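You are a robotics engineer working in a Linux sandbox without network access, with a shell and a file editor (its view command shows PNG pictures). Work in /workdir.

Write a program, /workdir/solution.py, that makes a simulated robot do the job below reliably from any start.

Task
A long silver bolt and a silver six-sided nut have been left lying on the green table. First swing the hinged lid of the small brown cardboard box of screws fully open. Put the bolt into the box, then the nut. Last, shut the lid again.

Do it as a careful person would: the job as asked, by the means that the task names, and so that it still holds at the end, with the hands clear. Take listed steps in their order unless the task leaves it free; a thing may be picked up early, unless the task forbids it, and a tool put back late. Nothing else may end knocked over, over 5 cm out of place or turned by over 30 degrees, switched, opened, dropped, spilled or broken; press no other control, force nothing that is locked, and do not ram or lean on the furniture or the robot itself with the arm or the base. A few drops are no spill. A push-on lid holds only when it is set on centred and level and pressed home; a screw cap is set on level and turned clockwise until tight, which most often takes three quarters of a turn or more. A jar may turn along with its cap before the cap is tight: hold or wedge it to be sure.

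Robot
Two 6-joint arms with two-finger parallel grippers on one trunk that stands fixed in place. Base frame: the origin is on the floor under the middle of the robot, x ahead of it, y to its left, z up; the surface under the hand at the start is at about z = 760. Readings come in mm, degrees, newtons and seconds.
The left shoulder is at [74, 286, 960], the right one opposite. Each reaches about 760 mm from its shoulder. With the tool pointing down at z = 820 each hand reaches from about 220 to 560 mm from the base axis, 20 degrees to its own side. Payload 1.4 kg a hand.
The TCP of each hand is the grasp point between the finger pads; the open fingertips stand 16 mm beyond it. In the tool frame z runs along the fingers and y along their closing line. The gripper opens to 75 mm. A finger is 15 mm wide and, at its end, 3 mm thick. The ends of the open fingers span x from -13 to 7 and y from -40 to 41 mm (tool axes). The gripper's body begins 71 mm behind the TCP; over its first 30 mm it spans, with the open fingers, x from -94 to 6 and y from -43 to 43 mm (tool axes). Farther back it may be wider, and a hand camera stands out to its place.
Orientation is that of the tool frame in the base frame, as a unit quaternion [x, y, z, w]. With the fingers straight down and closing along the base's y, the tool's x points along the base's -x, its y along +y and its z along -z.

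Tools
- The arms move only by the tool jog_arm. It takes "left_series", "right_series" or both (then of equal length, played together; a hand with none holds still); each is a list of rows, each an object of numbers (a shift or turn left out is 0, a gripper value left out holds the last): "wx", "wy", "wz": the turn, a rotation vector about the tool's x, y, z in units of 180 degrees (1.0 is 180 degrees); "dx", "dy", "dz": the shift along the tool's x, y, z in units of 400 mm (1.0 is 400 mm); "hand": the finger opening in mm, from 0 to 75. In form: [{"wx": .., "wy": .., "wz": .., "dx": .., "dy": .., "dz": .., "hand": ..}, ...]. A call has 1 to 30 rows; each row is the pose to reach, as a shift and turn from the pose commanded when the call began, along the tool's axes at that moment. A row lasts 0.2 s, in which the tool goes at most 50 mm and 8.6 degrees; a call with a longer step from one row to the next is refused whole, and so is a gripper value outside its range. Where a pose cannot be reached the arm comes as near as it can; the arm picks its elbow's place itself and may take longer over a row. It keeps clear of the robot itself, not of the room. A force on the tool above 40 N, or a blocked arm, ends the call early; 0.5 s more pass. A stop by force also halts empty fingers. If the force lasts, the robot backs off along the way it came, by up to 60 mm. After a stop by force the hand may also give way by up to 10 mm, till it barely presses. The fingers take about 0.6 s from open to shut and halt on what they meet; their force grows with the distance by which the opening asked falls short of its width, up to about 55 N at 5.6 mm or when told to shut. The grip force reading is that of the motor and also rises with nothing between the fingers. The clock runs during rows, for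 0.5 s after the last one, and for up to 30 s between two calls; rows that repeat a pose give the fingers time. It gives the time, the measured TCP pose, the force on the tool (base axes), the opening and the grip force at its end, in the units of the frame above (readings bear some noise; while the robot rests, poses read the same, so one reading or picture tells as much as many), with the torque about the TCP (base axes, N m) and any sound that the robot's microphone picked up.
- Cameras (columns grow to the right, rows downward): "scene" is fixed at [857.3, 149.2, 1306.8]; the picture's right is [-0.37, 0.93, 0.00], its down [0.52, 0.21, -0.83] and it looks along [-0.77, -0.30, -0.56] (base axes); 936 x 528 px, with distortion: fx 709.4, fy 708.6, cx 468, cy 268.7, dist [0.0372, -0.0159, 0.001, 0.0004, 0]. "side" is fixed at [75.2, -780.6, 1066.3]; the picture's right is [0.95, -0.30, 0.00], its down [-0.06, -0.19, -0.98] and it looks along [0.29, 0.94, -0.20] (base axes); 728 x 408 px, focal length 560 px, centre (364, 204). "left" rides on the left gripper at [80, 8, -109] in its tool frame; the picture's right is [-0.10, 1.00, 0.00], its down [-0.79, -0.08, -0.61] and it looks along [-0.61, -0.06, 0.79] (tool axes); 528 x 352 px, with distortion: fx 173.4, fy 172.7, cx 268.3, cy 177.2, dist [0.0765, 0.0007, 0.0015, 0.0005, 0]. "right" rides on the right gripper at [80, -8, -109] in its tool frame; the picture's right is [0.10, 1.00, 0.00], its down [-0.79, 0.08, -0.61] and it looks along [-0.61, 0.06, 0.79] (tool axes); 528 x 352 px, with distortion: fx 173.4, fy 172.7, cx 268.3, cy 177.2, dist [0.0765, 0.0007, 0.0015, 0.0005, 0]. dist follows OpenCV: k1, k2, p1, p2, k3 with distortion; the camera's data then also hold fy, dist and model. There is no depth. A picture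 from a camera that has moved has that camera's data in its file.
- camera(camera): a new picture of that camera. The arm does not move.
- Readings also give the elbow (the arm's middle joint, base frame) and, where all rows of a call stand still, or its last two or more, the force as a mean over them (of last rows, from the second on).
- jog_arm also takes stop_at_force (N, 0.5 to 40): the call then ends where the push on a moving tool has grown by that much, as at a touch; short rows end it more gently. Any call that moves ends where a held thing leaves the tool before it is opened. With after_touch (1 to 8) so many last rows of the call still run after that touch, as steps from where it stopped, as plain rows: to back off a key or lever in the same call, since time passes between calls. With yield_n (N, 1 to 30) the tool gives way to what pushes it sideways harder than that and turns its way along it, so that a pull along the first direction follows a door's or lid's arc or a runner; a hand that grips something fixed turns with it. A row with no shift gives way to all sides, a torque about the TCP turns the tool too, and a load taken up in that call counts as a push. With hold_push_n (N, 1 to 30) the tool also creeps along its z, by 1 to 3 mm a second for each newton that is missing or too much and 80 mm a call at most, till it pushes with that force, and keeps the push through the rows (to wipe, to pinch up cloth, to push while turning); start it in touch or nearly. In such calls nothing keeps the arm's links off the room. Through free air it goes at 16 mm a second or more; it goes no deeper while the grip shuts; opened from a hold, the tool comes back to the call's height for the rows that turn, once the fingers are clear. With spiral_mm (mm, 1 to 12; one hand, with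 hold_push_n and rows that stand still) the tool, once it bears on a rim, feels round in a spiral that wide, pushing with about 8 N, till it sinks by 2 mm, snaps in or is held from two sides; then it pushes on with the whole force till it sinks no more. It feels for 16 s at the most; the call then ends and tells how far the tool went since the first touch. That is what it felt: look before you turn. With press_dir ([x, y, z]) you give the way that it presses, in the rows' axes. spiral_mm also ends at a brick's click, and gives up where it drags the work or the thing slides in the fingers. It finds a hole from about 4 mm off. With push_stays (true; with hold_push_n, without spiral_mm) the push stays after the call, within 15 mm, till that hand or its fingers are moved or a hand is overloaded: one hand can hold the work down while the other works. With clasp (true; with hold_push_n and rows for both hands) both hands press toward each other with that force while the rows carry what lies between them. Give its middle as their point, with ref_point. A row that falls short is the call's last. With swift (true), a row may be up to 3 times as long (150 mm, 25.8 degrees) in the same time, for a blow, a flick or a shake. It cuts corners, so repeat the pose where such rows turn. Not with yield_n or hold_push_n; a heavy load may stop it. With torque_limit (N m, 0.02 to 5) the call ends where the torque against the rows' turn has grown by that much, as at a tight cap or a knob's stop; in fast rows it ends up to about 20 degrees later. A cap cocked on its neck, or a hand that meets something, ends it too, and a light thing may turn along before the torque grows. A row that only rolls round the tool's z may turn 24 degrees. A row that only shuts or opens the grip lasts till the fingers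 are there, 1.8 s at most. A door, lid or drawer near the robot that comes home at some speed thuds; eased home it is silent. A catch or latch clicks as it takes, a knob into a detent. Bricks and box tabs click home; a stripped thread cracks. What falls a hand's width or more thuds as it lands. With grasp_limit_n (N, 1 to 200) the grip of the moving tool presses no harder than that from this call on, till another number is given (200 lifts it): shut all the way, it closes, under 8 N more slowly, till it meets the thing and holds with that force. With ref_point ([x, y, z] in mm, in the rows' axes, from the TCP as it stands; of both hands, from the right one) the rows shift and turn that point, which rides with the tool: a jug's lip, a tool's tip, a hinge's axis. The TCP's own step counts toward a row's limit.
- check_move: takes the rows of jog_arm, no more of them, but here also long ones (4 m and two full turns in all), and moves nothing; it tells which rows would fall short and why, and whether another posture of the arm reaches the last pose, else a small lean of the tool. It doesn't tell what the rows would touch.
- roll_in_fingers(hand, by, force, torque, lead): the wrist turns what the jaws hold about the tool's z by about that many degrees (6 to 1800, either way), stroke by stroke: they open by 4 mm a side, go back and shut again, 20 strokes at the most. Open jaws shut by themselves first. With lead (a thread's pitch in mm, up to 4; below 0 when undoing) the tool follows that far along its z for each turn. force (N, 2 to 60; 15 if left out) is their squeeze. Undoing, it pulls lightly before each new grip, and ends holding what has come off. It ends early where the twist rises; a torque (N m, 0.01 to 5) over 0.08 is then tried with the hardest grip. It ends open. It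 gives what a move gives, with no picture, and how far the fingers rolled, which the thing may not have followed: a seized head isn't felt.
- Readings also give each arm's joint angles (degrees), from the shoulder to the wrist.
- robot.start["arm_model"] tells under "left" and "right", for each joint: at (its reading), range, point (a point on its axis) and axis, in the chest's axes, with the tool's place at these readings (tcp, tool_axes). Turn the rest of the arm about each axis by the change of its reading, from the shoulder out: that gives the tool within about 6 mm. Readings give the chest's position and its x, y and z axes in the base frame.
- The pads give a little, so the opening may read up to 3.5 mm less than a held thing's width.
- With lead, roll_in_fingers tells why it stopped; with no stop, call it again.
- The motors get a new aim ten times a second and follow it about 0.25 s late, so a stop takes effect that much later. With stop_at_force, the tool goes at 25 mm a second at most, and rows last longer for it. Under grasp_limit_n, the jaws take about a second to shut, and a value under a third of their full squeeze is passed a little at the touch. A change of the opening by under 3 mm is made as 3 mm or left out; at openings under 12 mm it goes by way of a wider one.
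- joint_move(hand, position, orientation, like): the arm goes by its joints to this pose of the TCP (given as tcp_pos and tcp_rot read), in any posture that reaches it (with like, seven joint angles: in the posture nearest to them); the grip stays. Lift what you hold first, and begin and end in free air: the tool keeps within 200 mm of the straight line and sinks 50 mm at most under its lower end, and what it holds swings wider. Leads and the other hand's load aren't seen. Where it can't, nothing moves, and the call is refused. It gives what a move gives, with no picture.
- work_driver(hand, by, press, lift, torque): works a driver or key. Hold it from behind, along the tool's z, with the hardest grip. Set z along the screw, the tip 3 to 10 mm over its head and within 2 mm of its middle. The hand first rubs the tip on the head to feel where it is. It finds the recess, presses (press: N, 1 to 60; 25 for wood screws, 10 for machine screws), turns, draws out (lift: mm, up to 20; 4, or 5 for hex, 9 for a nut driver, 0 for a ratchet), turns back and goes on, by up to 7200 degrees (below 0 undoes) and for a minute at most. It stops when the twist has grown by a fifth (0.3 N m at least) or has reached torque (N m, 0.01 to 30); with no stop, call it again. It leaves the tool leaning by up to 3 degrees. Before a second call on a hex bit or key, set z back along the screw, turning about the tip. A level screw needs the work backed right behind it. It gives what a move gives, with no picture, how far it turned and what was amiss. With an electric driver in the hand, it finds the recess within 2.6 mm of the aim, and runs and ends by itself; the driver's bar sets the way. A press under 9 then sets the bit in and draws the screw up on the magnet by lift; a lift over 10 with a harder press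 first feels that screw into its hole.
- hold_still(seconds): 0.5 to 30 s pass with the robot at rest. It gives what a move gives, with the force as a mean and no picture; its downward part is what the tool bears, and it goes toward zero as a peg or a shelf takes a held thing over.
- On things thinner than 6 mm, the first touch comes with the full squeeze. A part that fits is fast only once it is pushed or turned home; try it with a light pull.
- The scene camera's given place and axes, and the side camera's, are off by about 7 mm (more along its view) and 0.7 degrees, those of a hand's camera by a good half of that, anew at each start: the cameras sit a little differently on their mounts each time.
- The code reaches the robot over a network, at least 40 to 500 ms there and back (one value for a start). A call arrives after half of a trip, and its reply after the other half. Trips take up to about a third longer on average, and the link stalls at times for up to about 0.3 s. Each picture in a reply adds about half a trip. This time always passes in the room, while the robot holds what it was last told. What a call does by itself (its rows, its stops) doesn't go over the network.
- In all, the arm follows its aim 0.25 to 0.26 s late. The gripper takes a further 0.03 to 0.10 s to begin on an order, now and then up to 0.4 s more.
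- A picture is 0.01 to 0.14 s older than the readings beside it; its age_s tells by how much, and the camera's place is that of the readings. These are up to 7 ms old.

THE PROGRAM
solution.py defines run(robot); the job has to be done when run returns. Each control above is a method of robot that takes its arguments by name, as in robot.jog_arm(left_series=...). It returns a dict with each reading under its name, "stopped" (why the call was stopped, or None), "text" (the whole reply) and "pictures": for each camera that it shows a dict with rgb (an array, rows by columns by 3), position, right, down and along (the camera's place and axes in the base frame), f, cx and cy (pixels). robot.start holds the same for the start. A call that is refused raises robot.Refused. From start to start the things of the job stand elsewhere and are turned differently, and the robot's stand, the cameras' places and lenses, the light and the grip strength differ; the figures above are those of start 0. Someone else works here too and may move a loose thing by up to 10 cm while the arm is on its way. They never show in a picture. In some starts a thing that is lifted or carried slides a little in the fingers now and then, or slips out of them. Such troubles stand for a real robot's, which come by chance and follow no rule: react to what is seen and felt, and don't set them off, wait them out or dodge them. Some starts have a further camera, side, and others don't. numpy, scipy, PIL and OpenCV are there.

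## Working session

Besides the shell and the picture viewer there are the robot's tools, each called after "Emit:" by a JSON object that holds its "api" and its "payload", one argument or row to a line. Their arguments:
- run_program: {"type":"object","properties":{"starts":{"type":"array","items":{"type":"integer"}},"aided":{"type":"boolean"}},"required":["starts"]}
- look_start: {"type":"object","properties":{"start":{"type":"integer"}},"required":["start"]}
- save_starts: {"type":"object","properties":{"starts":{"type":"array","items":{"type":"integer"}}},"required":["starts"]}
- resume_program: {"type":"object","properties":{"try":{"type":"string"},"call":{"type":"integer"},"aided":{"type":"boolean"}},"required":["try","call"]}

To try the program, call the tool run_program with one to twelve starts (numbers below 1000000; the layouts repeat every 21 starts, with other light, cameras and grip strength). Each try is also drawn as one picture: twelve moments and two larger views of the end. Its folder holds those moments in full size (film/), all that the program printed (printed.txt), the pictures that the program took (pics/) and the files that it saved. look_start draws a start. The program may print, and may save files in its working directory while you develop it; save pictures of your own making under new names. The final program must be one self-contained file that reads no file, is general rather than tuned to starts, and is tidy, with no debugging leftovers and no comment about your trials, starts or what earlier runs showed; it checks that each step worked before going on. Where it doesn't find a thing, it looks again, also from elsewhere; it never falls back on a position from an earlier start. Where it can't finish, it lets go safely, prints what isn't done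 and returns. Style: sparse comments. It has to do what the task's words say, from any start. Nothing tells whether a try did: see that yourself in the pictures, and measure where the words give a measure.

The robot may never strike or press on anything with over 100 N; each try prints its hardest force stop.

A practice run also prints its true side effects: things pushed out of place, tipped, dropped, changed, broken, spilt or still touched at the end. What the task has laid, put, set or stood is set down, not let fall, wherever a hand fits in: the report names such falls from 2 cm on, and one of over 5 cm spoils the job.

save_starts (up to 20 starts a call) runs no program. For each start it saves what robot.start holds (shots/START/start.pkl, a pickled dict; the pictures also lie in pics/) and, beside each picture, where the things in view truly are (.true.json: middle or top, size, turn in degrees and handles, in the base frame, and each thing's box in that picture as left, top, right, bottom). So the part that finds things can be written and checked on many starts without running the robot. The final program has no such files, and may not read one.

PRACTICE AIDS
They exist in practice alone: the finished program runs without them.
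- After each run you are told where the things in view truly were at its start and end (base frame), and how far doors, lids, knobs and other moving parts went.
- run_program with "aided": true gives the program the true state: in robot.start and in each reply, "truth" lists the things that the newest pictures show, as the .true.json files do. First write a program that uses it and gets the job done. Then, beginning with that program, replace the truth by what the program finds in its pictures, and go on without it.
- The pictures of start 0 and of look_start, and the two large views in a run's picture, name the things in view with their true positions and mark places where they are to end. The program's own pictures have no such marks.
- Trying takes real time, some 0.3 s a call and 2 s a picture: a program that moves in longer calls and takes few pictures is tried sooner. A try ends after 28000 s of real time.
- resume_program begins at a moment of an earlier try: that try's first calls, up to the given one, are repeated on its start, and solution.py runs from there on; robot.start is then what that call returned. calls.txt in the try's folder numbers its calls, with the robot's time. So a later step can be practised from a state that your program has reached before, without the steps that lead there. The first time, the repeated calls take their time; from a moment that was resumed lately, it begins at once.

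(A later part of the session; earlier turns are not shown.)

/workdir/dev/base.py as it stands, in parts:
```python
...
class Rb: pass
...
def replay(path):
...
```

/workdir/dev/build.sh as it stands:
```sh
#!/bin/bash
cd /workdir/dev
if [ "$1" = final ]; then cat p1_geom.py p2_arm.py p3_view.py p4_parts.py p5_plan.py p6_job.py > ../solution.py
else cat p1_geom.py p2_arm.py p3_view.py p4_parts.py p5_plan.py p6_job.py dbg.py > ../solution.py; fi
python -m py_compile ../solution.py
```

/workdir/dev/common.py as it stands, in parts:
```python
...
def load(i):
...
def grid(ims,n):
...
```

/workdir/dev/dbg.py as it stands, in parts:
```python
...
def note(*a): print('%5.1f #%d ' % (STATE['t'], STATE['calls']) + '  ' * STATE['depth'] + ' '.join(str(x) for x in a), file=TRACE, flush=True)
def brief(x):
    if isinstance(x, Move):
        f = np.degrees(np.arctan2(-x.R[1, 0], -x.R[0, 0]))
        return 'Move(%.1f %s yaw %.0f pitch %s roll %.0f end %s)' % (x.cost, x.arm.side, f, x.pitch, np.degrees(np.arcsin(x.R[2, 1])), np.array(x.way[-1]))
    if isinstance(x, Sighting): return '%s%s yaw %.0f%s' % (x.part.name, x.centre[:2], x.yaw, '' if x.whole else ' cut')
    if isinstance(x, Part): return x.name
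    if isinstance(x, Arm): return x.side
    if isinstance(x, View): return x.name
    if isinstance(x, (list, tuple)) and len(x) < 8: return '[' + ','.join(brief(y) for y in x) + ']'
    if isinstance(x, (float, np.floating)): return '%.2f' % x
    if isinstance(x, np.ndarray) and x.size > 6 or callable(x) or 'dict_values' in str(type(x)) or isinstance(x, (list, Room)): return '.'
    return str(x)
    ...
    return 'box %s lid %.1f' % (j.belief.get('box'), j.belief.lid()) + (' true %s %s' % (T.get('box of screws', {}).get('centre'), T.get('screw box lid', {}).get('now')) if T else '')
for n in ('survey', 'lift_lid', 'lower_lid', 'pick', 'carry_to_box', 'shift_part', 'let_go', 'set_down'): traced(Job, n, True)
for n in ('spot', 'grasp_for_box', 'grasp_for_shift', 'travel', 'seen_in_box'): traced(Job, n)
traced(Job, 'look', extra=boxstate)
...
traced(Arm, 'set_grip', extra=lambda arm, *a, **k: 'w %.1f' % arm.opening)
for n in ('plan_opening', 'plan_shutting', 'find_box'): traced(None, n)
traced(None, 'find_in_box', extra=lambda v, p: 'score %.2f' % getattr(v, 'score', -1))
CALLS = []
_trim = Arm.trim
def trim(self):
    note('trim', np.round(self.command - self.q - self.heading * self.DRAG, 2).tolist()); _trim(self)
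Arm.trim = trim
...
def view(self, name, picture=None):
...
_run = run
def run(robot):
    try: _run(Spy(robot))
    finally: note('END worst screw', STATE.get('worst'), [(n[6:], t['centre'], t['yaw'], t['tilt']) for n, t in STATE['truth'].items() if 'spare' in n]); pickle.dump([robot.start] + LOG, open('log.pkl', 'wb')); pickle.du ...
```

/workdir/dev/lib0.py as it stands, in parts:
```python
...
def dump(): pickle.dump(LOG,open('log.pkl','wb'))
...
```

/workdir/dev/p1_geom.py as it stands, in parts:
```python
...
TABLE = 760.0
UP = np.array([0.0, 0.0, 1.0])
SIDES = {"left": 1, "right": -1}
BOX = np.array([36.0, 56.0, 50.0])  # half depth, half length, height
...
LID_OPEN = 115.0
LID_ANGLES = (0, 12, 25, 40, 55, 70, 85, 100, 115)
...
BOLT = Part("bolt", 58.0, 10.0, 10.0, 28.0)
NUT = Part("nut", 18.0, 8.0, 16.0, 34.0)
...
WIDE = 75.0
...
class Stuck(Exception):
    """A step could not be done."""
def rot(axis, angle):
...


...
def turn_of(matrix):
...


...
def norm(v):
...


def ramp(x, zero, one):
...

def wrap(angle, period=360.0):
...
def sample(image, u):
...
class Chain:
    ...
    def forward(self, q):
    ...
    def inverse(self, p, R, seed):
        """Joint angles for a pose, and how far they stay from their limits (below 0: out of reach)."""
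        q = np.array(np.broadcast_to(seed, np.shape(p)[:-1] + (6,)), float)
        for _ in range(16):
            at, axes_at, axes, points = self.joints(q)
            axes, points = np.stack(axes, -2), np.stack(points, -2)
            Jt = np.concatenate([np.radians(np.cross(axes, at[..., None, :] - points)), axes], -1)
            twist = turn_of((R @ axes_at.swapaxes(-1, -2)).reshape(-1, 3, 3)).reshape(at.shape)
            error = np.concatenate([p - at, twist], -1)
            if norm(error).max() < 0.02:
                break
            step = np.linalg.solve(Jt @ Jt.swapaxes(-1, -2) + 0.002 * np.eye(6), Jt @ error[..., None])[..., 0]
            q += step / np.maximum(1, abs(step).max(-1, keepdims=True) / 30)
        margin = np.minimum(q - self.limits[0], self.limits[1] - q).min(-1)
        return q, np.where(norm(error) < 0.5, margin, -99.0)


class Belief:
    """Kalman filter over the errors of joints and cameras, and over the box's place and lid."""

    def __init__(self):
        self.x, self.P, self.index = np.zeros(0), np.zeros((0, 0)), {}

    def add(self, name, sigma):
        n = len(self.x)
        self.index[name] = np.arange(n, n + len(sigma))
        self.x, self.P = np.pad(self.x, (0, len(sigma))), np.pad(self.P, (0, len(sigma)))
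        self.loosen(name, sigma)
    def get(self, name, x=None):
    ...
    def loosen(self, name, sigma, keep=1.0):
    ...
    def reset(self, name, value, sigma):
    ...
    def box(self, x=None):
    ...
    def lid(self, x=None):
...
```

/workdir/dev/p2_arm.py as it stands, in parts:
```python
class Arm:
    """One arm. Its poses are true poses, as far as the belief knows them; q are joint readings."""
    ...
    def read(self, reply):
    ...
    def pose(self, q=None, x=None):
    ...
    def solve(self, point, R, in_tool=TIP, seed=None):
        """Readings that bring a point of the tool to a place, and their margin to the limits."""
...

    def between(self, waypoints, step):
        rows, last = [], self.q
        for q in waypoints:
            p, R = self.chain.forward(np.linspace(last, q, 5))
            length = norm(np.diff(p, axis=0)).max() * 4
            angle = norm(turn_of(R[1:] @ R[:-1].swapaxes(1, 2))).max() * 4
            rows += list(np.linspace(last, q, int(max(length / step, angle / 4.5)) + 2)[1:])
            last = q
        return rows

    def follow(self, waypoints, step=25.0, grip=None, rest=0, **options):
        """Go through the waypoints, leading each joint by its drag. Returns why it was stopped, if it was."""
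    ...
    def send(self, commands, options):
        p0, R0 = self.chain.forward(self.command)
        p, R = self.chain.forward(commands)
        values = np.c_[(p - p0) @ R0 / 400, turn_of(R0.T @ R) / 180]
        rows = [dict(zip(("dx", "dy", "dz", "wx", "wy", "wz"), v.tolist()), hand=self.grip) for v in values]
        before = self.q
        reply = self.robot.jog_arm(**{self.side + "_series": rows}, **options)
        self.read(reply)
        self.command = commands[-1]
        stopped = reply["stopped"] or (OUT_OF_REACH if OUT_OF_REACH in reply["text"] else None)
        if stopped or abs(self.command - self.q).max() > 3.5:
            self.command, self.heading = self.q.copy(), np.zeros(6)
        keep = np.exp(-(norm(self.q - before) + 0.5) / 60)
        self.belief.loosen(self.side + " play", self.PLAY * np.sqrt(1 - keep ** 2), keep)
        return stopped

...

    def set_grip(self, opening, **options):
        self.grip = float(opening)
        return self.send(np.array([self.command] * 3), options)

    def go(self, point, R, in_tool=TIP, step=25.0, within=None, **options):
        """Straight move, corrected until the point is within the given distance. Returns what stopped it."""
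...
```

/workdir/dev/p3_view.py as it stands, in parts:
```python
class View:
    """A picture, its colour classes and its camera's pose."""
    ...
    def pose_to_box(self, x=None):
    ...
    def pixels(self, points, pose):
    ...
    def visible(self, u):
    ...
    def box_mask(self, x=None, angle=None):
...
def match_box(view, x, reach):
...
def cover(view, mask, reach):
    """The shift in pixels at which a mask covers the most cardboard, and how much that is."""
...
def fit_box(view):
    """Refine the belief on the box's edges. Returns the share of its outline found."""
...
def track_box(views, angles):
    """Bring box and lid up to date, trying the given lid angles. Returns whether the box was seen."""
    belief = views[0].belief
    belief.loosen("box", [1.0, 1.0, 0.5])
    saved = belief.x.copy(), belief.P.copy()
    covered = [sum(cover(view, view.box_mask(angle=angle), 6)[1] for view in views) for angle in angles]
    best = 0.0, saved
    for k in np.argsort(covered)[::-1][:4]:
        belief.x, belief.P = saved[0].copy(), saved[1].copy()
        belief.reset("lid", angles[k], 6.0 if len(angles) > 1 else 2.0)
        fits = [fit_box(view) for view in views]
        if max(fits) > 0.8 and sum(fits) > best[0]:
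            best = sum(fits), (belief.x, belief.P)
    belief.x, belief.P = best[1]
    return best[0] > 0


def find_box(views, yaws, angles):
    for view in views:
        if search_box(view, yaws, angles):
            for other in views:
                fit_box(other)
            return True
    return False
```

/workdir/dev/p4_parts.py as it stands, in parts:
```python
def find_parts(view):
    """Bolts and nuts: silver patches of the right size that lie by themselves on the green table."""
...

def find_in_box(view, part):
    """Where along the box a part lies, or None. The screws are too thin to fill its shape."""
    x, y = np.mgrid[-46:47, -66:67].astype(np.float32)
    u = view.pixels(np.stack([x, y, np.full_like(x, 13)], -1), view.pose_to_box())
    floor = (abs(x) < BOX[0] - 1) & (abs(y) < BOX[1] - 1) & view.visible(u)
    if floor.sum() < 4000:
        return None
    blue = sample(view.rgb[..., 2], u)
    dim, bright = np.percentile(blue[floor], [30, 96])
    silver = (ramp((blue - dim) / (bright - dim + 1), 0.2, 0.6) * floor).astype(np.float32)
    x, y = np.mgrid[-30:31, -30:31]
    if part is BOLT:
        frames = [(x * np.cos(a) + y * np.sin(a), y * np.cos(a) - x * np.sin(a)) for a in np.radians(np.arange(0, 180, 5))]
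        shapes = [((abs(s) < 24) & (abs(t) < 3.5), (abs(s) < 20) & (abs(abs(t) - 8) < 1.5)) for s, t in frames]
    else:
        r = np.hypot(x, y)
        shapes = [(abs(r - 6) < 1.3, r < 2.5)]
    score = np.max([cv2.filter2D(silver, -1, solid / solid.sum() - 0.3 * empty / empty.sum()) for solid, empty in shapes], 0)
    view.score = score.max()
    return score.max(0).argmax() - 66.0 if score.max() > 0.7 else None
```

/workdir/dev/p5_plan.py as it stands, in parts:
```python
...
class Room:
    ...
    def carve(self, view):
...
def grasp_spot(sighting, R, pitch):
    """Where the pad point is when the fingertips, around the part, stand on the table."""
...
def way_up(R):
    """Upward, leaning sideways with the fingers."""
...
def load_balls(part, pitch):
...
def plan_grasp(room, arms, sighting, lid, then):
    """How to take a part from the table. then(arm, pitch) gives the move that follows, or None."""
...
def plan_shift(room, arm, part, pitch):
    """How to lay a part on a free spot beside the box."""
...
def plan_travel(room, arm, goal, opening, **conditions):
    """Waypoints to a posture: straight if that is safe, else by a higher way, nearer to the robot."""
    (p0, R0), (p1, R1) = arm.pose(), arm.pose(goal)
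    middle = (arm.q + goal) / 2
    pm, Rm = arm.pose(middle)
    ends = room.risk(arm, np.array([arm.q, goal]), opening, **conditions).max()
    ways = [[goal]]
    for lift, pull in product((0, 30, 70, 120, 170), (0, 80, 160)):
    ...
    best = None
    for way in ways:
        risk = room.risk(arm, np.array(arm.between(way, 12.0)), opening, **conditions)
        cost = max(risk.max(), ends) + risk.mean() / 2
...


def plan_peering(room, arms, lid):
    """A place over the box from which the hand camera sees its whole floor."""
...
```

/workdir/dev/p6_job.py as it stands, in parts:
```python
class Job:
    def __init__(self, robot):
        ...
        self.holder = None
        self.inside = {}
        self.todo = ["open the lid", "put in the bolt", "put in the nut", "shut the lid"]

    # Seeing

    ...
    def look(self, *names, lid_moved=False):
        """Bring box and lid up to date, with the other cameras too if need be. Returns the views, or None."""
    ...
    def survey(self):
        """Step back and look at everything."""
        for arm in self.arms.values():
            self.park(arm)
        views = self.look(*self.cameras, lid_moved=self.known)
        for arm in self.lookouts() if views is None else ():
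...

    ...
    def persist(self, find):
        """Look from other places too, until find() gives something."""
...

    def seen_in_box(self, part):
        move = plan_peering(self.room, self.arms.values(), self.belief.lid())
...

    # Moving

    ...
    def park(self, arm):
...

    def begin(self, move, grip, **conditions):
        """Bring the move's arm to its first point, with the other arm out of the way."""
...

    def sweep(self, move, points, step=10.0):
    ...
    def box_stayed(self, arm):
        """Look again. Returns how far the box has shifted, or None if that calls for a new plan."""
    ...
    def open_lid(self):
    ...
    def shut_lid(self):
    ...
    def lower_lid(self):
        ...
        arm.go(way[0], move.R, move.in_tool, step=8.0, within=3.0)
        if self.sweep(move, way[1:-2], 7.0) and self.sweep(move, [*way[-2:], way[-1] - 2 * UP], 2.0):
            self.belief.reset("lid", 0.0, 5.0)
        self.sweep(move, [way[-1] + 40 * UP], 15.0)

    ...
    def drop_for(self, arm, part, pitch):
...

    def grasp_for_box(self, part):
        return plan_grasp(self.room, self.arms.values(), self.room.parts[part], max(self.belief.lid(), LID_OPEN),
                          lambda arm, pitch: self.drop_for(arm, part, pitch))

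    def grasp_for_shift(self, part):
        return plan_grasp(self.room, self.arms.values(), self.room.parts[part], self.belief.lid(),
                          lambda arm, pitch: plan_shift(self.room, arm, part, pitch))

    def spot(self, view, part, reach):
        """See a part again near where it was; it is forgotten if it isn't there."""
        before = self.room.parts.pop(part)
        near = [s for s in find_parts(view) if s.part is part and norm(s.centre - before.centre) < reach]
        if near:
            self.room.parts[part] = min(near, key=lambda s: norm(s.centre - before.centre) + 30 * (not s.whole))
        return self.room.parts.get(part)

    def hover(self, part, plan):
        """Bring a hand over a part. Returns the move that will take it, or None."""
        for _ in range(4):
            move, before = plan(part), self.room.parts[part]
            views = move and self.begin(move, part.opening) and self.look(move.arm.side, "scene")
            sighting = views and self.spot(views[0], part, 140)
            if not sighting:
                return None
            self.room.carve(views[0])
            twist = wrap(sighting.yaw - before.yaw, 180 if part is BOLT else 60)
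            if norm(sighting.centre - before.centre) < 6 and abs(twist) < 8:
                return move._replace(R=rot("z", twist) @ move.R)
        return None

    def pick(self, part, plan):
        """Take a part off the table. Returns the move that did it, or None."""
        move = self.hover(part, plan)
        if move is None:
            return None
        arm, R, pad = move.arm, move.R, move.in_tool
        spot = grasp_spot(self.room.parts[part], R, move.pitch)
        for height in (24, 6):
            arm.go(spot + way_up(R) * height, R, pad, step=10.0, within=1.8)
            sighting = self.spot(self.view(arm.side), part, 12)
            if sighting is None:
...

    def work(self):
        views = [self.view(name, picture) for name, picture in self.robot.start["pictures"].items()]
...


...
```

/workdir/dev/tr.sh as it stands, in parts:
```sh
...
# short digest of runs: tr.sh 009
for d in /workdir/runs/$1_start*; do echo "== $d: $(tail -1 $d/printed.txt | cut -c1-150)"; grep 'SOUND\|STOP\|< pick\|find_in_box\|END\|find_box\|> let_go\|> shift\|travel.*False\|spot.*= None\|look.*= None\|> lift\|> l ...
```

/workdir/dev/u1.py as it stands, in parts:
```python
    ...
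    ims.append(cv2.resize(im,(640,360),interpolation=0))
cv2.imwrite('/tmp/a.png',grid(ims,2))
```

```bash
cd /workdir; grep -h 'LID\|SOUND\|trim\|STOP\|look\|plan_' runs/011_start*/trace.txt | sed 's/  */ /g; s/ true .*\] / T /' | cut -c1-130
```

```text
 3.4 #1 trim [-0.0, 0.07, 0.22, -0.01, -0.09, 0.27]
 6.2 #2 trim [-0.3, 0.81, -0.38, 0.11, -0.43, -0.15]
 6.2 #6 - look scene side right left = [scene,side,right,left] box [424.9 3.1 0.1] lid 0.4 T -0.0 
 6.2 #6 - plan_opening . . 0.37 = Move(1.2 left yaw -90 pitch 0 roll 65 end [488.8 3.2 869.8]) 
 15.4 #7 trim [0.25, 0.13, -0.26, -0.05, 0.53, -0.01]
 15.4 #9 - look left scene = [left,scene] box [426.1 1.6 0.1] lid 0.1 T -0.0 
 20.4 #14 - look left scene = [left,scene] box [425.9 1.5 0.1] lid 0.2 T -0.0 
 27.0 #18 - look left scene = [left,scene] box [426. 1.1 0. ] lid 46.2 T 46.5 
 32.2 #21 - look left scene = [left,scene] box [426.7 0.8 0.4] lid 104.6 T 104.6 
 35.4 #24 - look left scene = [left,scene] box [427.5 0.4 0.3] lid 111.9 T 113.1 
 37.6 #27 - look left scene = [left,scene] box [427.4 0.1 0.4] lid 114.2 T 115.0 
 46.2 #29 trim [-0.39, 0.18, 0.33, -0.49, -0.48, -0.29]
 46.2 #33 - look scene side right left = [scene,side,right,left] box [427.5 1.7 0.3] lid 114.8 T 115.1 
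 46.2 #33 - plan_shutting . . 114.82 = Move(3.4 left yaw -90 pitch 0 roll 18 end [401.5 1.5 810. ]) 
 55.0 #34 trim [0.12, 0.47, -0.84, 0.24, -0.05, 0.25]
 55.0 #38 - look left scene = [left,scene,side,right] box [428.4 1.9 0.3] lid 115.0 T 115.1 
 67.9 #43 LID 40 39.4 [-47.3 0.2 40.2]
 70.6 #46 LID 35 37.3 [-49.9 -0.5 38.1]
 73.2 #49 LID 30 27.6 [-54.5 0.1 29.1]
 75.5 #52 LID 25 23.9 [-56.2 -0.1 25.9]
 77.9 #55 LID 20 21.0 [-57.9 -0.6 23.1]
 80.6 #58 LID 16 16.9 [-58.5 0.3 18.5]
 83.3 #61 LID 12 10.1 [-61.7 -0.9 12. ]
 85.6 #64 LID 9 4.9 [-63.2 1.3 6.1]
 87.9 #67 LID 6 4.9 [-61.8 -0.9 7.1]
 90.3 #70 LID 3 4.1 [-60.8 -2.5 5.9]
 93.0 #71 SOUND ['heard: thud']
 93.0 #73 LID 0 -0.0 [-61. -0.5 0.5]
100.1 #75 trim [-0.18, 0.38, -0.34, 0.7, 0.55, -0.17]
100.1 #79 - look scene side right left = [scene,side,right,left] box [428. 1.7 0.2] lid 0.4 T -0.0 
 3.3 #1 trim [-0.14, 0.41, -0.12, -0.05, 0.05, 0.11]
 5.7 #2 trim [-0.0, 0.36, 0.04, -0.38, -0.06, 0.13]
 5.7 #6 - look scene side right left = [scene,side,right,left] box [416.8 1.4 0.1] lid 0.5 T -0.0 
 5.7 #6 - plan_opening . . 0.47 = Move(-0.0 left yaw -90 pitch 0 roll 55 end [480.7 1.6 869.8]) 
 12.4 #7 trim [0.06, -0.05, -0.18, 0.49, 0.3, 0.26]
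 12.4 #9 - look left scene = [left,scene] box [412.5 5.8 0.1] lid 0.1 T -0.0 
 14.3 #13 - look left scene = [left,scene] box [412.6 5.7 0.1] lid 0.3 T -0.0 
 19.4 #17 - look left scene = [left,scene] box [412.7 6.1 0.2] lid 0.4 T 49.9 
 24.8 #18 trim [-0.13, 0.38, 0.07, -0.06, -0.14, -0.07]
 24.8 #22 - look scene side right left = [scene,side,right,left] box [413.1 6.6 0.1] lid 69.3 T 70.6 
 24.8 #22 - plan_opening . . 69.29 = Move(-0.1 left yaw -90 pitch 0 roll 55 end [477. 6.7 869.8]) 
 31.3 #23 trim [-0.04, 0.0, -0.09, -0.2, 0.19, 0.07]
 31.3 #25 - look left scene = [left,scene] box [413.1 6.2 0. ] lid 69.5 T 70.6 
 33.2 #28 - look left scene = [left,scene] box [413. 6. 0.1] lid 69.4 T 70.6 
 37.8 #34 - look left scene = [left,scene,side,right] box [412.9 6. 0.1] lid 105.0 T 104.9 (1.8s)
 41.4 #39 - look left scene = [left,scene,side,right] box [413.1 5.9 0.2] lid 112.6 T 113.4 
 49.3 #41 trim [-0.48, 0.31, 0.23, -0.21, -0.47, -0.46]
 49.3 #45 - look scene side right left = [scene,side,right,left] box [413.3 6. 0.2] lid 113.3 T 113.6 
 49.3 #45 - plan_shutting . . 113.27 = Move(2.0 left yaw -92 pitch 15 roll 10 end [387.3 5.9 810. ]) 
 55.3 #46 trim [-0.01, 0.11, -0.35, 0.24, -0.31, 0.09]
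 55.3 #48 - look left scene = [left,scene] box [412.9 6. 0.2] lid 113.7 T 113.6 
 66.3 #56 LID 40 39.6 [-47.3 -1. 40.2]
 67.7 #59 LID 35 34.1 [-49.8 -0.3 36.4]
 69.2 #62 LID 30 29.4 [-53.1 -0.2 30.4]
 70.6 #65 LID 25 24.0 [-57.2 -0.9 26.5]
 72.0 #68 LID 20 19.5 [-58.7 0.1 21.2]
 73.3 #71 LID 16 16.3 [-58.8 0.4 17.9]
 74.7 #74 LID 12 10.8 [-60.9 0.4 12.1]
 75.8 #77 LID 9 7.5 [-60.9 1. 8.8]
 77.0 #80 LID 6 6.4 [-59.7 -1.7 7.8]
 78.4 #83 LID 3 2.0 [-61.6 0.5 3.4]
 79.6 #84 SOUND ['heard: thud']
 79.6 #86 LID 0 -0.0 [-61.5 1.4 1. ]
 85.1 #88 trim [-0.22, 0.09, 0.25, -0.16, 0.1, -0.04]
 85.1 #92 - look scene side right left = [scene,side,right,left] box [412.7 6.4 0.1] lid 0.3 T -0.0 
```

```bash
cd /workdir/dev; cat > u2.py <<'EOF'
from base import *
import glob,re,sys
out=[]
for d in sorted(glob.glob('/workdir/runs/00[789]_*')+glob.glob('/workdir/runs/011_*')):
    L=pickle.load(open(d+'/log.pkl','rb')); rb=Rb(); rb.start=L[0]; by={e['tag']:e for e in L[1:]}
    last=None;n=0
    for line in open(d+'/trace.txt'):
        m=re.search(r'#(\d+) +- look ([a-z ]+) = \[([a-z,]+)\]',line)
        if not m: continue
        asked,got=m.group(2).split(),m.group(3).split(',')
        t0=int(m.group(1))-len(got)+1; es=[by[t0+k] for k in range(len(asked))]
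        true=es[-1]['truth']['screw box lid'].get('now'); e=es[-1]
        if true is None: continue
        prev=e['x'][e['index']['lid']][0]
        if abs(prev-true)<3 and (len(asked)<4 or n>6): continue
        n+=len(asked)==4
        B=Belief(); arms={k:Arm(rb,k,B) for k in SIDES}
        B.x,B.P,B.index=e['x'].copy(),e['P'].copy(),dict(e['index'])
        for k,a in arms.items(): a.q=e['q'][k]; a.opening=e['w'][k]
        V=[View(x['name'],x['pic'],B,arms.get(x['name'])) for x in es]
        B.loosen('box',[1,1,.5]); x0,P0=B.x.copy(),B.P.copy(); H=[]
        for a in LID_ANGLES:
            B.x,B.P=x0.copy(),P0.copy()
            c0=[cover(v,v.box_mask(angle=a),6)[1] for v in V]
            B.reset('lid',a,6.); f=[fit_box(v) for v in V]
            c=[cover(v,v.box_mask(),1)[1] for v in V]; ar=[v.box_mask(angle=0).sum() for v in V]
            cnt=[]
            for v in V:
                miss,w,o=match_box(v,B.x,2); ok=(abs(miss(B.x))<1)&(w>.3*np.where(o,1,.5)); cnt.append((ok[o].sum(),o.sum(),ok[~o].sum(),(~o).sum()))
            H.append(dict(a=a,lid=B.lid(),f=f,c0=c0,c=c,ar=ar,cnt=cnt))
        out.append(dict(d=d[14:],tag=t0,names=asked,true=true,H=H))
pickle.dump(out,open('/tmp/lid.pkl','wb')); print(len(out))
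EOF
time python u2.py
cat > u3.py <<'EOF'
import pickle,numpy as np
D=pickle.load(open('/tmp/lid.pkl','rb'))
def ev(name,score,top=9):
    bad=[];none=0
    for r in D:
        H=sorted(r['H'],key=lambda h:-sum(h['c0']))[:top]; H=[h for h in H if max(h['f'])>.8]
        if not H: none+=1; continue
        h=max(H,key=lambda h:score(h,r))
        if abs(h['lid']-r['true'])>3: bad.append((r['d'],r['tag'],len(r['names']),round(h['lid']),r['true']))
    print(name,top,'none',none,'bad',len(bad),bad[:8])
for top in(2,4,9):
    ev('fits',lambda h,r:sum(h['f']),top)
    ev('cover',lambda h,r:sum(c/max(a,1) for c,a in zip(h['c'],r['H'][0]['ar'])),top)
    for k in (3,10,30): ev('both%d'%k,lambda h,r:sum(h['f'])+k*sum(c/max(a,1) for c,a in zip(h['c'],r['H'][0]['ar'])),top)
    ev('cnt',lambda h,r:sum(2*a-b for a,b,c,d in h['cnt']),top)
EOF
python u3.py
```

```text
85
fits 2 none 7 bad 4 [('009_start12', 16, 2, 38, 48.4), ('009_start16', 18, 2, 53, 49.2), ('009_start6', 73, 2, 25, 48.4), ('011_start6', 16, 2, 36, 49.9)]
cover 2 none 7 bad 4 [('009_start12', 16, 2, 38, 48.4), ('009_start16', 18, 2, 53, 49.2), ('009_start6', 73, 2, 38, 48.4), ('011_start6', 16, 2, 36, 49.9)]
both3 2 none 7 bad 4 [('009_start12', 16, 2, 38, 48.4), ('009_start16', 18, 2, 53, 49.2), ('009_start6', 73, 2, 38, 48.4), ('011_start6', 16, 2, 36, 49.9)]
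both10 2 none 7 bad 4 [('009_start12', 16, 2, 38, 48.4), ('009_start16', 18, 2, 53, 49.2), ('009_start6', 73, 2, 38, 48.4), ('011_start6', 16, 2, 36, 49.9)]
both30 2 none 7 bad 4 [('009_start12', 16, 2, 38, 48.4), ('009_start16', 18, 2, 53, 49.2), ('009_start6', 73, 2, 38, 48.4), ('011_start6', 16, 2, 36, 49.9)]
cnt 2 none 7 bad 4 [('009_start12', 16, 2, 38, 48.4), ('009_start16', 18, 2, 53, 49.2), ('009_start6', 73, 2, 25, 48.4), ('011_start6', 16, 2, 36, 49.9)]
fits 4 none 6 bad 6 [('009_start12', 16, 2, 53, 48.4), ('009_start16', 18, 2, 53, 49.2), ('009_start6', 73, 2, 4, 48.4), ('009_start6', 170, 2, -1, 48.2), ('009_start8', 18, 2, 0, 47.2), ('011_start6', 16, 2, 0, 49.9)]
cover 4 none 6 bad 4 [('009_start12', 16, 2, 38, 48.4), ('009_start16', 18, 2, 53, 49.2), ('009_start6', 73, 2, 38, 48.4), ('011_start6', 16, 2, 36, 49.9)]
both3 4 none 6 bad 4 [('009_start12', 16, 2, 53, 48.4), ('009_start16', 18, 2, 53, 49.2), ('009_start6', 73, 2, 38, 48.4), ('011_start6', 16, 2, 36, 49.9)]
both10 4 none 6 bad 4 [('009_start12', 16, 2, 53, 48.4), ('009_start16', 18, 2, 53, 49.2), ('009_start6', 73, 2, 38, 48.4), ('011_start6', 16, 2, 36, 49.9)]
both30 4 none 6 bad 4 [('009_start12', 16, 2, 38, 48.4), ('009_start16', 18, 2, 53, 49.2), ('009_start6', 73, 2, 38, 48.4), ('011_start6', 16, 2, 36, 49.9)]
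cnt 4 none 6 bad 4 [('009_start12', 16, 2, 53, 48.4), ('009_start16', 18, 2, 53, 49.2), ('009_start6', 73, 2, 25, 48.4), ('011_start6', 16, 2, 0, 49.9)]
fits 9 none 6 bad 7 [('009_start12', 16, 2, 53, 48.4), ('009_start16', 18, 2, 53, 49.2), ('009_start6', 73, 2, 52, 48.4), ('009_start6', 170, 2, 52, 48.2), ('009_start6', 266, 2, 52, 48.0), ('009_start8', 18, 2, 52, 47.2), ('011_start6', 16, 2, 0, 49.9)]
cover 9 none 6 bad 2 [('009_start16', 18, 2, 53, 49.2), ('009_start6', 73, 2, 52, 48.4)]
both3 9 none 6 bad 4 [('009_start12', 16, 2, 53, 48.4), ('009_start16', 18, 2, 53, 49.2), ('009_start6', 73, 2, 52, 48.4), ('009_start8', 18, 2, 52, 47.2)]
both10 9 none 6 bad 4 [('009_start12', 16, 2, 53, 48.4), ('009_start16', 18, 2, 53, 49.2), ('009_start6', 73, 2, 52, 48.4), ('009_start8', 18, 2, 52, 47.2)]
both30 9 none 6 bad 4 [('009_start12', 16, 2, 38, 48.4), ('009_start16', 18, 2, 53, 49.2), ('009_start6', 73, 2, 52, 48.4), ('009_start8', 18, 2, 52, 47.2)]
cnt 9 none 6 bad 4 [('009_start12', 16, 2, 53, 48.4), ('009_start16', 18, 2, 53, 49.2), ('009_start6', 73, 2, 52, 48.4), ('009_start8', 18, 2, 52, 47.2)]
real	2m58.088s
user	2m57.802s
sys	0m0.375s
```

```bash
cd /workdir/dev; cat > u4.py <<'EOF'
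from base import *
import glob,re
ims=[]
for d in sorted(glob.glob('/workdir/runs/00[789]_*')):
    tr=open(d+'/trace.txt').read()
    tags=[int(t) for t in re.findall(r'#(\d+) +- find_in_box',tr)]
    sd=[int(t) for t in re.findall(r'#(\d+) +< set_down',tr)]
    for e,B,arms,v in replay(d+'/log.pkl'):
        if e['tag'] in tags and v.arm:
            fit_box(v); s=[]
            for part in (BOLT,NUT):
                v.score=-1; find_in_box(v,part); s.append(v.score)
            x, y = np.mgrid[-46:47:.5, -66:67:.5].astype(np.float32)
            u = v.pixels(np.stack([x, y, np.full_like(x, 13)], -1), v.pose_to_box())
            im=np.ascontiguousarray(sample(v.rgb,u)[:,:,::-1].clip(0,255).astype(np.uint8))
            cv2.putText(im,'%s b%.2f n%.2f'%(d[14:].replace('start',''),*s),(3,14),0,.5,(0,255,255),1); ims.append(im)
cv2.imwrite('/tmp/a.png',grid(ims,4))
EOF
python u4.py
```

```text
(no output)
```

View /tmp/a.png

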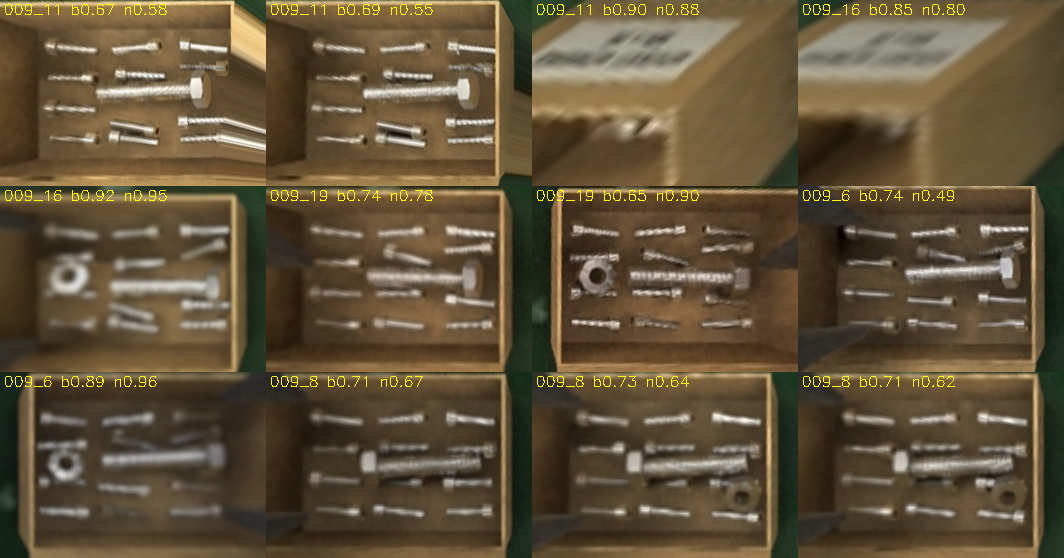

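```bash
cd /workdir/dev; python - <<'EOF'
def sub(f,a,b):
    s=open(f).read(); assert s.count(a)==1,(f,a,s.count(a)); open(f,'w').write(s.replace(a,b))
def cut(f,a,b,new):
    s=open(f).read(); i=s.index(a); j=s.index(b,i) if b else len(s); open(f,'w').write(s[:i]+new+s[j:])
cut('p3_view.py','    covered = [sum(cover','\n\ndef find_box','''    areas = [max(view.box_mask().sum(), 1) for view in views]
    best = -np.inf, saved
    for angle in angles:
        belief.x, belief.P = saved[0].copy(), saved[1].copy()
        belief.reset("lid", angle, 6.0 if len(angles) > 1 else 2.0)
        if max([fit_box(view) for view in views]) > 0.8:
            covered = sum(cover(view, view.box_mask(), 1)[1] / area for view, area in zip(views, areas))
            if covered > best[0]:
                best = covered, (belief.x, belief.P)
    belief.x, belief.P = best[1]
    return best[1] is not saved
''')
cut('p4_parts.py','def find_in_box',None,'''def find_near(view, before):
    """The sighting that best matches an earlier one, if the part hasn't gone far."""
    near = [s for s in find_parts(view) if s.part is before.part and norm(s.centre - before.centre) < 140]
    return min(near, default=None, key=lambda s: norm(s.centre - before.centre) + 30 * (not s.whole))


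def find_in_box(view):
    """Where along the box the parts in it lie. The screws are too thin to fill their shapes."""
    x, y = np.mgrid[-46:47, -66:67].astype(np.float32)
    u = view.pixels(np.stack([x, y, np.full_like(x, 13)], -1), view.pose_to_box())
    floor = (abs(x) < BOX[0] - 1) & (abs(y) < BOX[1] - 1) & view.visible(u)
    if floor.sum() < 4000:
        return {}
    blue = sample(view.rgb[..., 2], u)
    dim, bright = np.percentile(blue[floor], [30, 96])
    silver = (ramp((blue - dim) / (bright - dim + 1), 0.15, 0.45) * floor).astype(np.float32)

    def match(solid, empty):
        return cv2.filter2D(silver, -1, solid / solid.sum() - 0.3 * empty / empty.sum())

    found, z = {}, np.mgrid[-30:31, -30:31].T @ [1j, 1]
    headings = np.exp(1j * np.radians(np.arange(0, 180, 5)))
    frames = [(abs((z / heading).real), abs((z / heading).imag)) for heading in headings]
    score = np.array([match((s < 24) & (t < 3.5), (s < 20) & (abs(t - 8) < 1.5)) for s, t in frames])
    view.score = [score.max()]
    if score.max() > 0.68:
        k, i, j = np.unravel_index(score.argmax(), score.shape)
        found[BOLT] = float(y[i, j])
        offset = (x - x[i, j] + 1j * (y - y[i, j])) / headings[k]
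        silver[(abs(offset.real) < 35) & (abs(offset.imag) < 7)] = 0
    score = match(abs(abs(z) - 6) < 1.3, abs(z) < 2.5)
    view.score += [score.max()]
    if score.max() > 0.68:
        found[NUT] = float(y.flat[score.argmax()])
    return found
''')
sub('p1_geom.py','''        return q, np.where(norm(error) < 0.5, margin, -99.0)
''','''        return q, np.where(norm(error) < 0.5, margin, -99.0)

    def divide(self, start, waypoints, step, swing=4.5):
        """Postures through the waypoints, such that the tool goes and turns no more than this from one to the next."""
        rows = []
        for q in waypoints:
            p, R = self.forward(np.linspace(start, q, 5))
            length = norm(np.diff(p, axis=0)).max() * 4
            angle = norm(turn_of(R[1:] @ R[:-1].swapaxes(1, 2))).max() * 4
            rows += list(np.linspace(start, q, int(max(length / step, angle / swing)) + 2)[1:])
            start = q
        return np.array(rows)
''')
cut('p2_arm.py','    def between','        p0, R0 = self.chain.forward(self.command)','''    def follow(self, waypoints, step=25.0, grip=None, **options):
        """Go through the waypoints, leading each joint by its drag. Returns what stopped it, or None."""
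        self.grip = self.grip if grip is None else float(grip)
        rows = self.chain.divide(self.q, waypoints, step)
        for first in range(0, len(rows), 27):
            lead, last, commands = self.command - self.q, self.q.copy(), []
            for q in rows[first:first + 27]:
                moving = abs(q - last) > 0.12
                heading = np.where(moving, np.sign(q - last), self.heading)
                lead = np.where(heading != self.heading, heading * self.DRAG, lead)
                last, self.heading = np.where(moving, q, last), heading
                commands.append(last + lead)
            stopped = self.send(commands, **options)
            if stopped:
                return stopped
        return None

    def creep(self, shift):
        """A short move at a slow and even pace."""
        p, R = self.chain.forward(self.command)
        return self.send(self.chain.inverse(p + np.linspace(0, 1, 31)[1:, None] * shift, R, self.command)[0])

    def send(self, commands, **options):
        commands = self.chain.divide(self.command, commands, 47.0, 8.0)[:30]
''')
cut('p2_arm.py','    def set_grip','    def go','''    def set_grip(self, opening):
        self.grip = float(np.clip(opening, 0, WIDE))
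        return self.send([self.command] * 3)

''')
sub('p5_plan.py','np.array(arm.between(way, 12.0))','arm.chain.divide(arm.q, way, 12.0)')
J='p6_job.py'
sub(J,'''        self.inside = {}
''','''        self.inside = {}  # the parts in the box, and their places along it
''')
cut(J,'    def seen_in_box','    # Moving','''    def peer(self, part):
        """Look into the box. Returns whether the part was seen there."""
        move = plan_peering(self.room, self.arms.values(), self.belief.lid())
        views = move and self.begin(move, NUT.opening) and self.look(move.arm.side)
        found = find_in_box(views[0]) if views else {}
        if part in found:
            self.inside[part] = found[part]
        return part in found

''')
sub(J,'''        if self.sweep(move, way[1:-2], 7.0) and self.sweep(move, [*way[-2:], way[-1] - 2 * UP], 2.0):
''','''        if self.sweep(move, [*way[1:-1], way[-1] + 8 * UP], 7.0):
            arm.creep(UP * (way[-1, 2] - 3 - arm.point(move.in_tool)[2]))
''')
cut(J,'    def grasp_for_box','    def work','''    def grasp_for_box(self, part):
        return plan_grasp(self.room, self.arms.values(), self.room.parts[part], max(self.belief.lid(), LID_OPEN),
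                          lambda arm, pitch: self.drop_for(arm, part, pitch))

    def grasp_for_shift(self, part):
        return plan_grasp(self.room, self.arms.values(), self.room.parts[part], self.belief.lid(),
                          lambda arm, pitch: plan_shift(self.room, arm, part, pitch))

    def locate(self, part):
        return self.persist(lambda: self.room.parts.get(part))

    def hover(self, part, plan):
        """Bring a hand over a part. Returns the move that will take it, or None."""
        for _ in range(4):
            move = plan(part)
            views = move and self.begin(move, part.opening) and self.look(move.arm.side, "scene")
            if not views:
                return None
            self.room.carve(views[0])
            before = self.room.parts.pop(part)
            sighting = find_near(views[0], before)
            if sighting is None:
                return None
            self.room.parts[part] = sighting
            twist = wrap(sighting.yaw - before.yaw, 180 if part is BOLT else 60)
            if norm(sighting.centre - before.centre) < 6 and abs(twist) < 8:
                R = rot("z", twist) @ move.R
                margin = move.arm.solve(np.array(move.way), R, move.in_tool, move.arm.q)[1]
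                return move._replace(R=R) if margin.min() > 2 else move
        return None

    def pick(self, part, plan):
        """Take a part off the table. Returns the move that did it, or None."""
        move = self.hover(part, plan)
        if move is None:
            return None
        arm, R, pad, target = move.arm, move.R, move.in_tool, self.room.parts[part]
        for height in (24, 6):
            stopped = arm.go(grasp_spot(target, R, move.pitch) + way_up(R) * height, R, pad, step=10.0, within=1.8)
            sighting = find_near(self.view(arm.side), target) or target
            if stopped or norm(sighting.centre - target.centre) > 12:
                arm.go(move.way[0], R, pad)
                return None
            target = sighting if sighting.whole else target
        spot = grasp_spot(target, R, move.pitch)
        arm.go(spot - 5 * UP, R, pad, step=5.0)
        arm.set_grip(0)
        self.holder = arm
        del self.room.parts[part]
        arm.go(spot + way_up(R) * 30, R, pad, step=8.0)
        if self.holds(part):
            return move
        self.let_go()
        return None

    def holds(self, part):
        return self.holder is not None and 5 < self.holder.opening < part.width + 5

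    def let_go(self):
        """Open the hand that is shut, with what it may hold lowered first."""
        arm, self.holder = self.holder, None
        if arm is None:
            return
        tip, R = arm.point(), arm.pose()[1]
        if arm.opening > 3:
            arm.go(np.array([*tip[:2], TABLE + 1]), R, step=6.0, stop_at_force=15)
        arm.set_grip(arm.opening + 10)
        arm.go(tip + UP * max(TABLE + 60 - tip[2], 0), R)

    def set_down(self, part, move, shift=0.0):
        """Lower the part along the move's way, let it go if it got there, and rise. Returns whether it did."""
        arm, way = move.arm, np.array(move.way) + shift
        for k, point in enumerate(way):
            if arm.go(point, move.R, move.in_tool, step=8.0, within=None if k else 2.5) or not self.holds(part):
                break
        down = self.holds(part) and norm(arm.point(move.in_tool) - way[-1]) < 15
        if down:
            arm.set_grip(arm.opening + 8)
            self.holder = None
        arm.go(way[0], move.R, move.in_tool, step=10.0)
        return down

    def put_aside(self, part, grasp):
        """Lay the held part where it can be taken with the lid open."""
        move = self.holds(part) and plan_shift(self.room, grasp.arm, part, grasp.pitch)
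        if move and self.begin(move, 0, load=load_balls(part, grasp.pitch)):
            self.set_down(part, move)
        self.let_go()

    def carry_to_box(self, part, grasp):
        """Returns where along the box the part was set down, or None."""
        for _ in range(4):
            move = self.holds(part) and self.drop_for(grasp.arm, part, grasp.pitch)
            if not move:
                break
            arrived = self.begin(move, 0, load=load_balls(part, grasp.pitch))
            shift = self.box_stayed(grasp.arm)
            if arrived and shift is not None and self.holds(part) and self.set_down(part, move, shift):
                origin, R = self.belief.box()
                return (move.way[-1] + shift - origin) @ R[:, 1]
        self.put_aside(part, grasp)
        return None

    def clear_the_way(self):
        """Move the parts that the open lid would put out of reach."""
        for part in (BOLT, NUT):
            for _ in range(3):
                if part in self.inside or not self.locate(part) or self.grasp_for_box(part):
                    break
                grasp = self.persist(lambda: self.grasp_for_shift(part)) and self.pick(part, self.grasp_for_shift)
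                if grasp:
                    self.put_aside(part, grasp)
                self.survey()

    def put_in(self, part):
        lifted = False
        for _ in range(8):
            self.open_lid()
            if lifted and part not in self.room.parts and self.peer(part):
                return
            if not self.locate(part):
                if not lifted:
                    raise Stuck(f"the {part.name} is not in sight")
                self.doubts.append(f"The {part.name} slipped from the fingers and was not seen again.")
                return
            if not self.grasp_for_box(part):
                if not self.grasp_for_shift(part):
                    self.shut_lid()
                self.clear_the_way()
                continue
            grasp = self.pick(part, self.grasp_for_box)
            lifted = lifted or grasp is not None
            place = self.carry_to_box(part, grasp) if grasp else None
            seen = place is not None and self.peer(part)
            self.survey()
            if seen or place is not None and part not in self.room.parts:
                self.inside.setdefault(part, place)
                return
        raise Stuck(f"the {part.name} could not be brought into the box")

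''')
sub(J,'''"shut the lid"]
''','''"shut the lid"]
        self.doubts = []
''')
cut(J,'def run(robot)',None,'''def run(robot):
    job = Job(robot)
    try:
        job.work()
        print(*job.doubts or ["Done: the bolt and the nut are in the box, and its lid is shut."])
    except (Stuck, robot.Refused) as trouble:
        print(f"Not done: {', '.join(job.todo)} ({trouble}).", *job.doubts)
        job.let_go()
        job.park_both()
''')
sub(J,'''        for arm in self.arms.values():
            self.park(arm)
        views = self.look(*self''','''        self.park_both()
        views = self.look(*self''')
sub(J,'''    def begin(self''','''    def park_both(self):
        for arm in self.arms.values():
            self.park(arm)

    def begin(self''')
sub('dbg.py',"'shift_part', 'let_go'","'put_aside', 'let_go'")
sub('dbg.py',"('spot', 'grasp_for_box', 'grasp_for_shift', 'travel', 'seen_in_box')","('grasp_for_box', 'grasp_for_shift', 'travel', 'peer')")
sub('dbg.py',"('plan_opening', ","('find_near', 'plan_opening', ")
sub('dbg.py',"extra=lambda v, p: 'score %.2f' % getattr(v, 'score', -1))","extra=lambda v: 'score %s' % np.round(getattr(v, 'score', -1), 2).tolist())")
sub('dbg.py',"    if isinstance(x, Arm)","    if isinstance(x, dict): return str({brief(k): v for k, v in x.items()})\n    if isinstance(x, Arm)")
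sub('dbg.py',"    note('trim', np.round(self.command - self.q - self.heading * self.DRAG, 2).tolist()); _trim(self)","    e = self.command - self.q - self.heading * self.DRAG\n    if abs(e).max() > 0.8: note('trim', np.round(e, 2).tolist())\n    _trim(self)")
sub('u4.py',"""            fit_box(v); s=[]
            for part in (BOLT,NUT):
                v.score=-1; find_in_box(v,part); s.append(v.score)
""","""            fit_box(v); v.score=[-1,-1]; find_in_box(v); s=v.score
""")
EOF
sed -i 's/> shift\\|/> put_aside\\|/; s/spot\.\*= None/find_near.*= None/' tr.sh; python u4.py; ./build.sh
```

```text
(no output)
```

View /tmp/a.png

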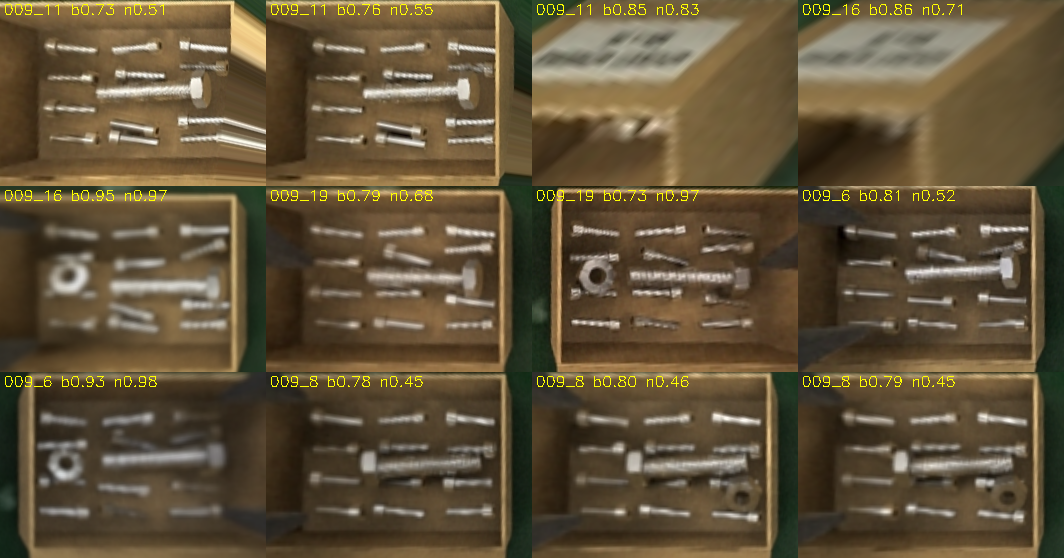

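```bash
cd /workdir/dev; python - <<'EOF'
s=open('p4_parts.py').read()
s=s.replace('''    if score.max() > 0.68:
        found[NUT]''','''    if score.max() > 0.8:
        found[NUT]''')
open('p4_parts.py','w').write(s)
EOF
cat > x2.py <<'EOF'

_put = Job.put_in
def put_in(self, part):
    if part is BOLT: self.peer(BOLT); self.inside.clear(); self.survey()
    _put(self, part)
Job.put_in = put_in
EOF
./build.sh; cat x2.py >> ../solution.py
```

```text
(no output)
```

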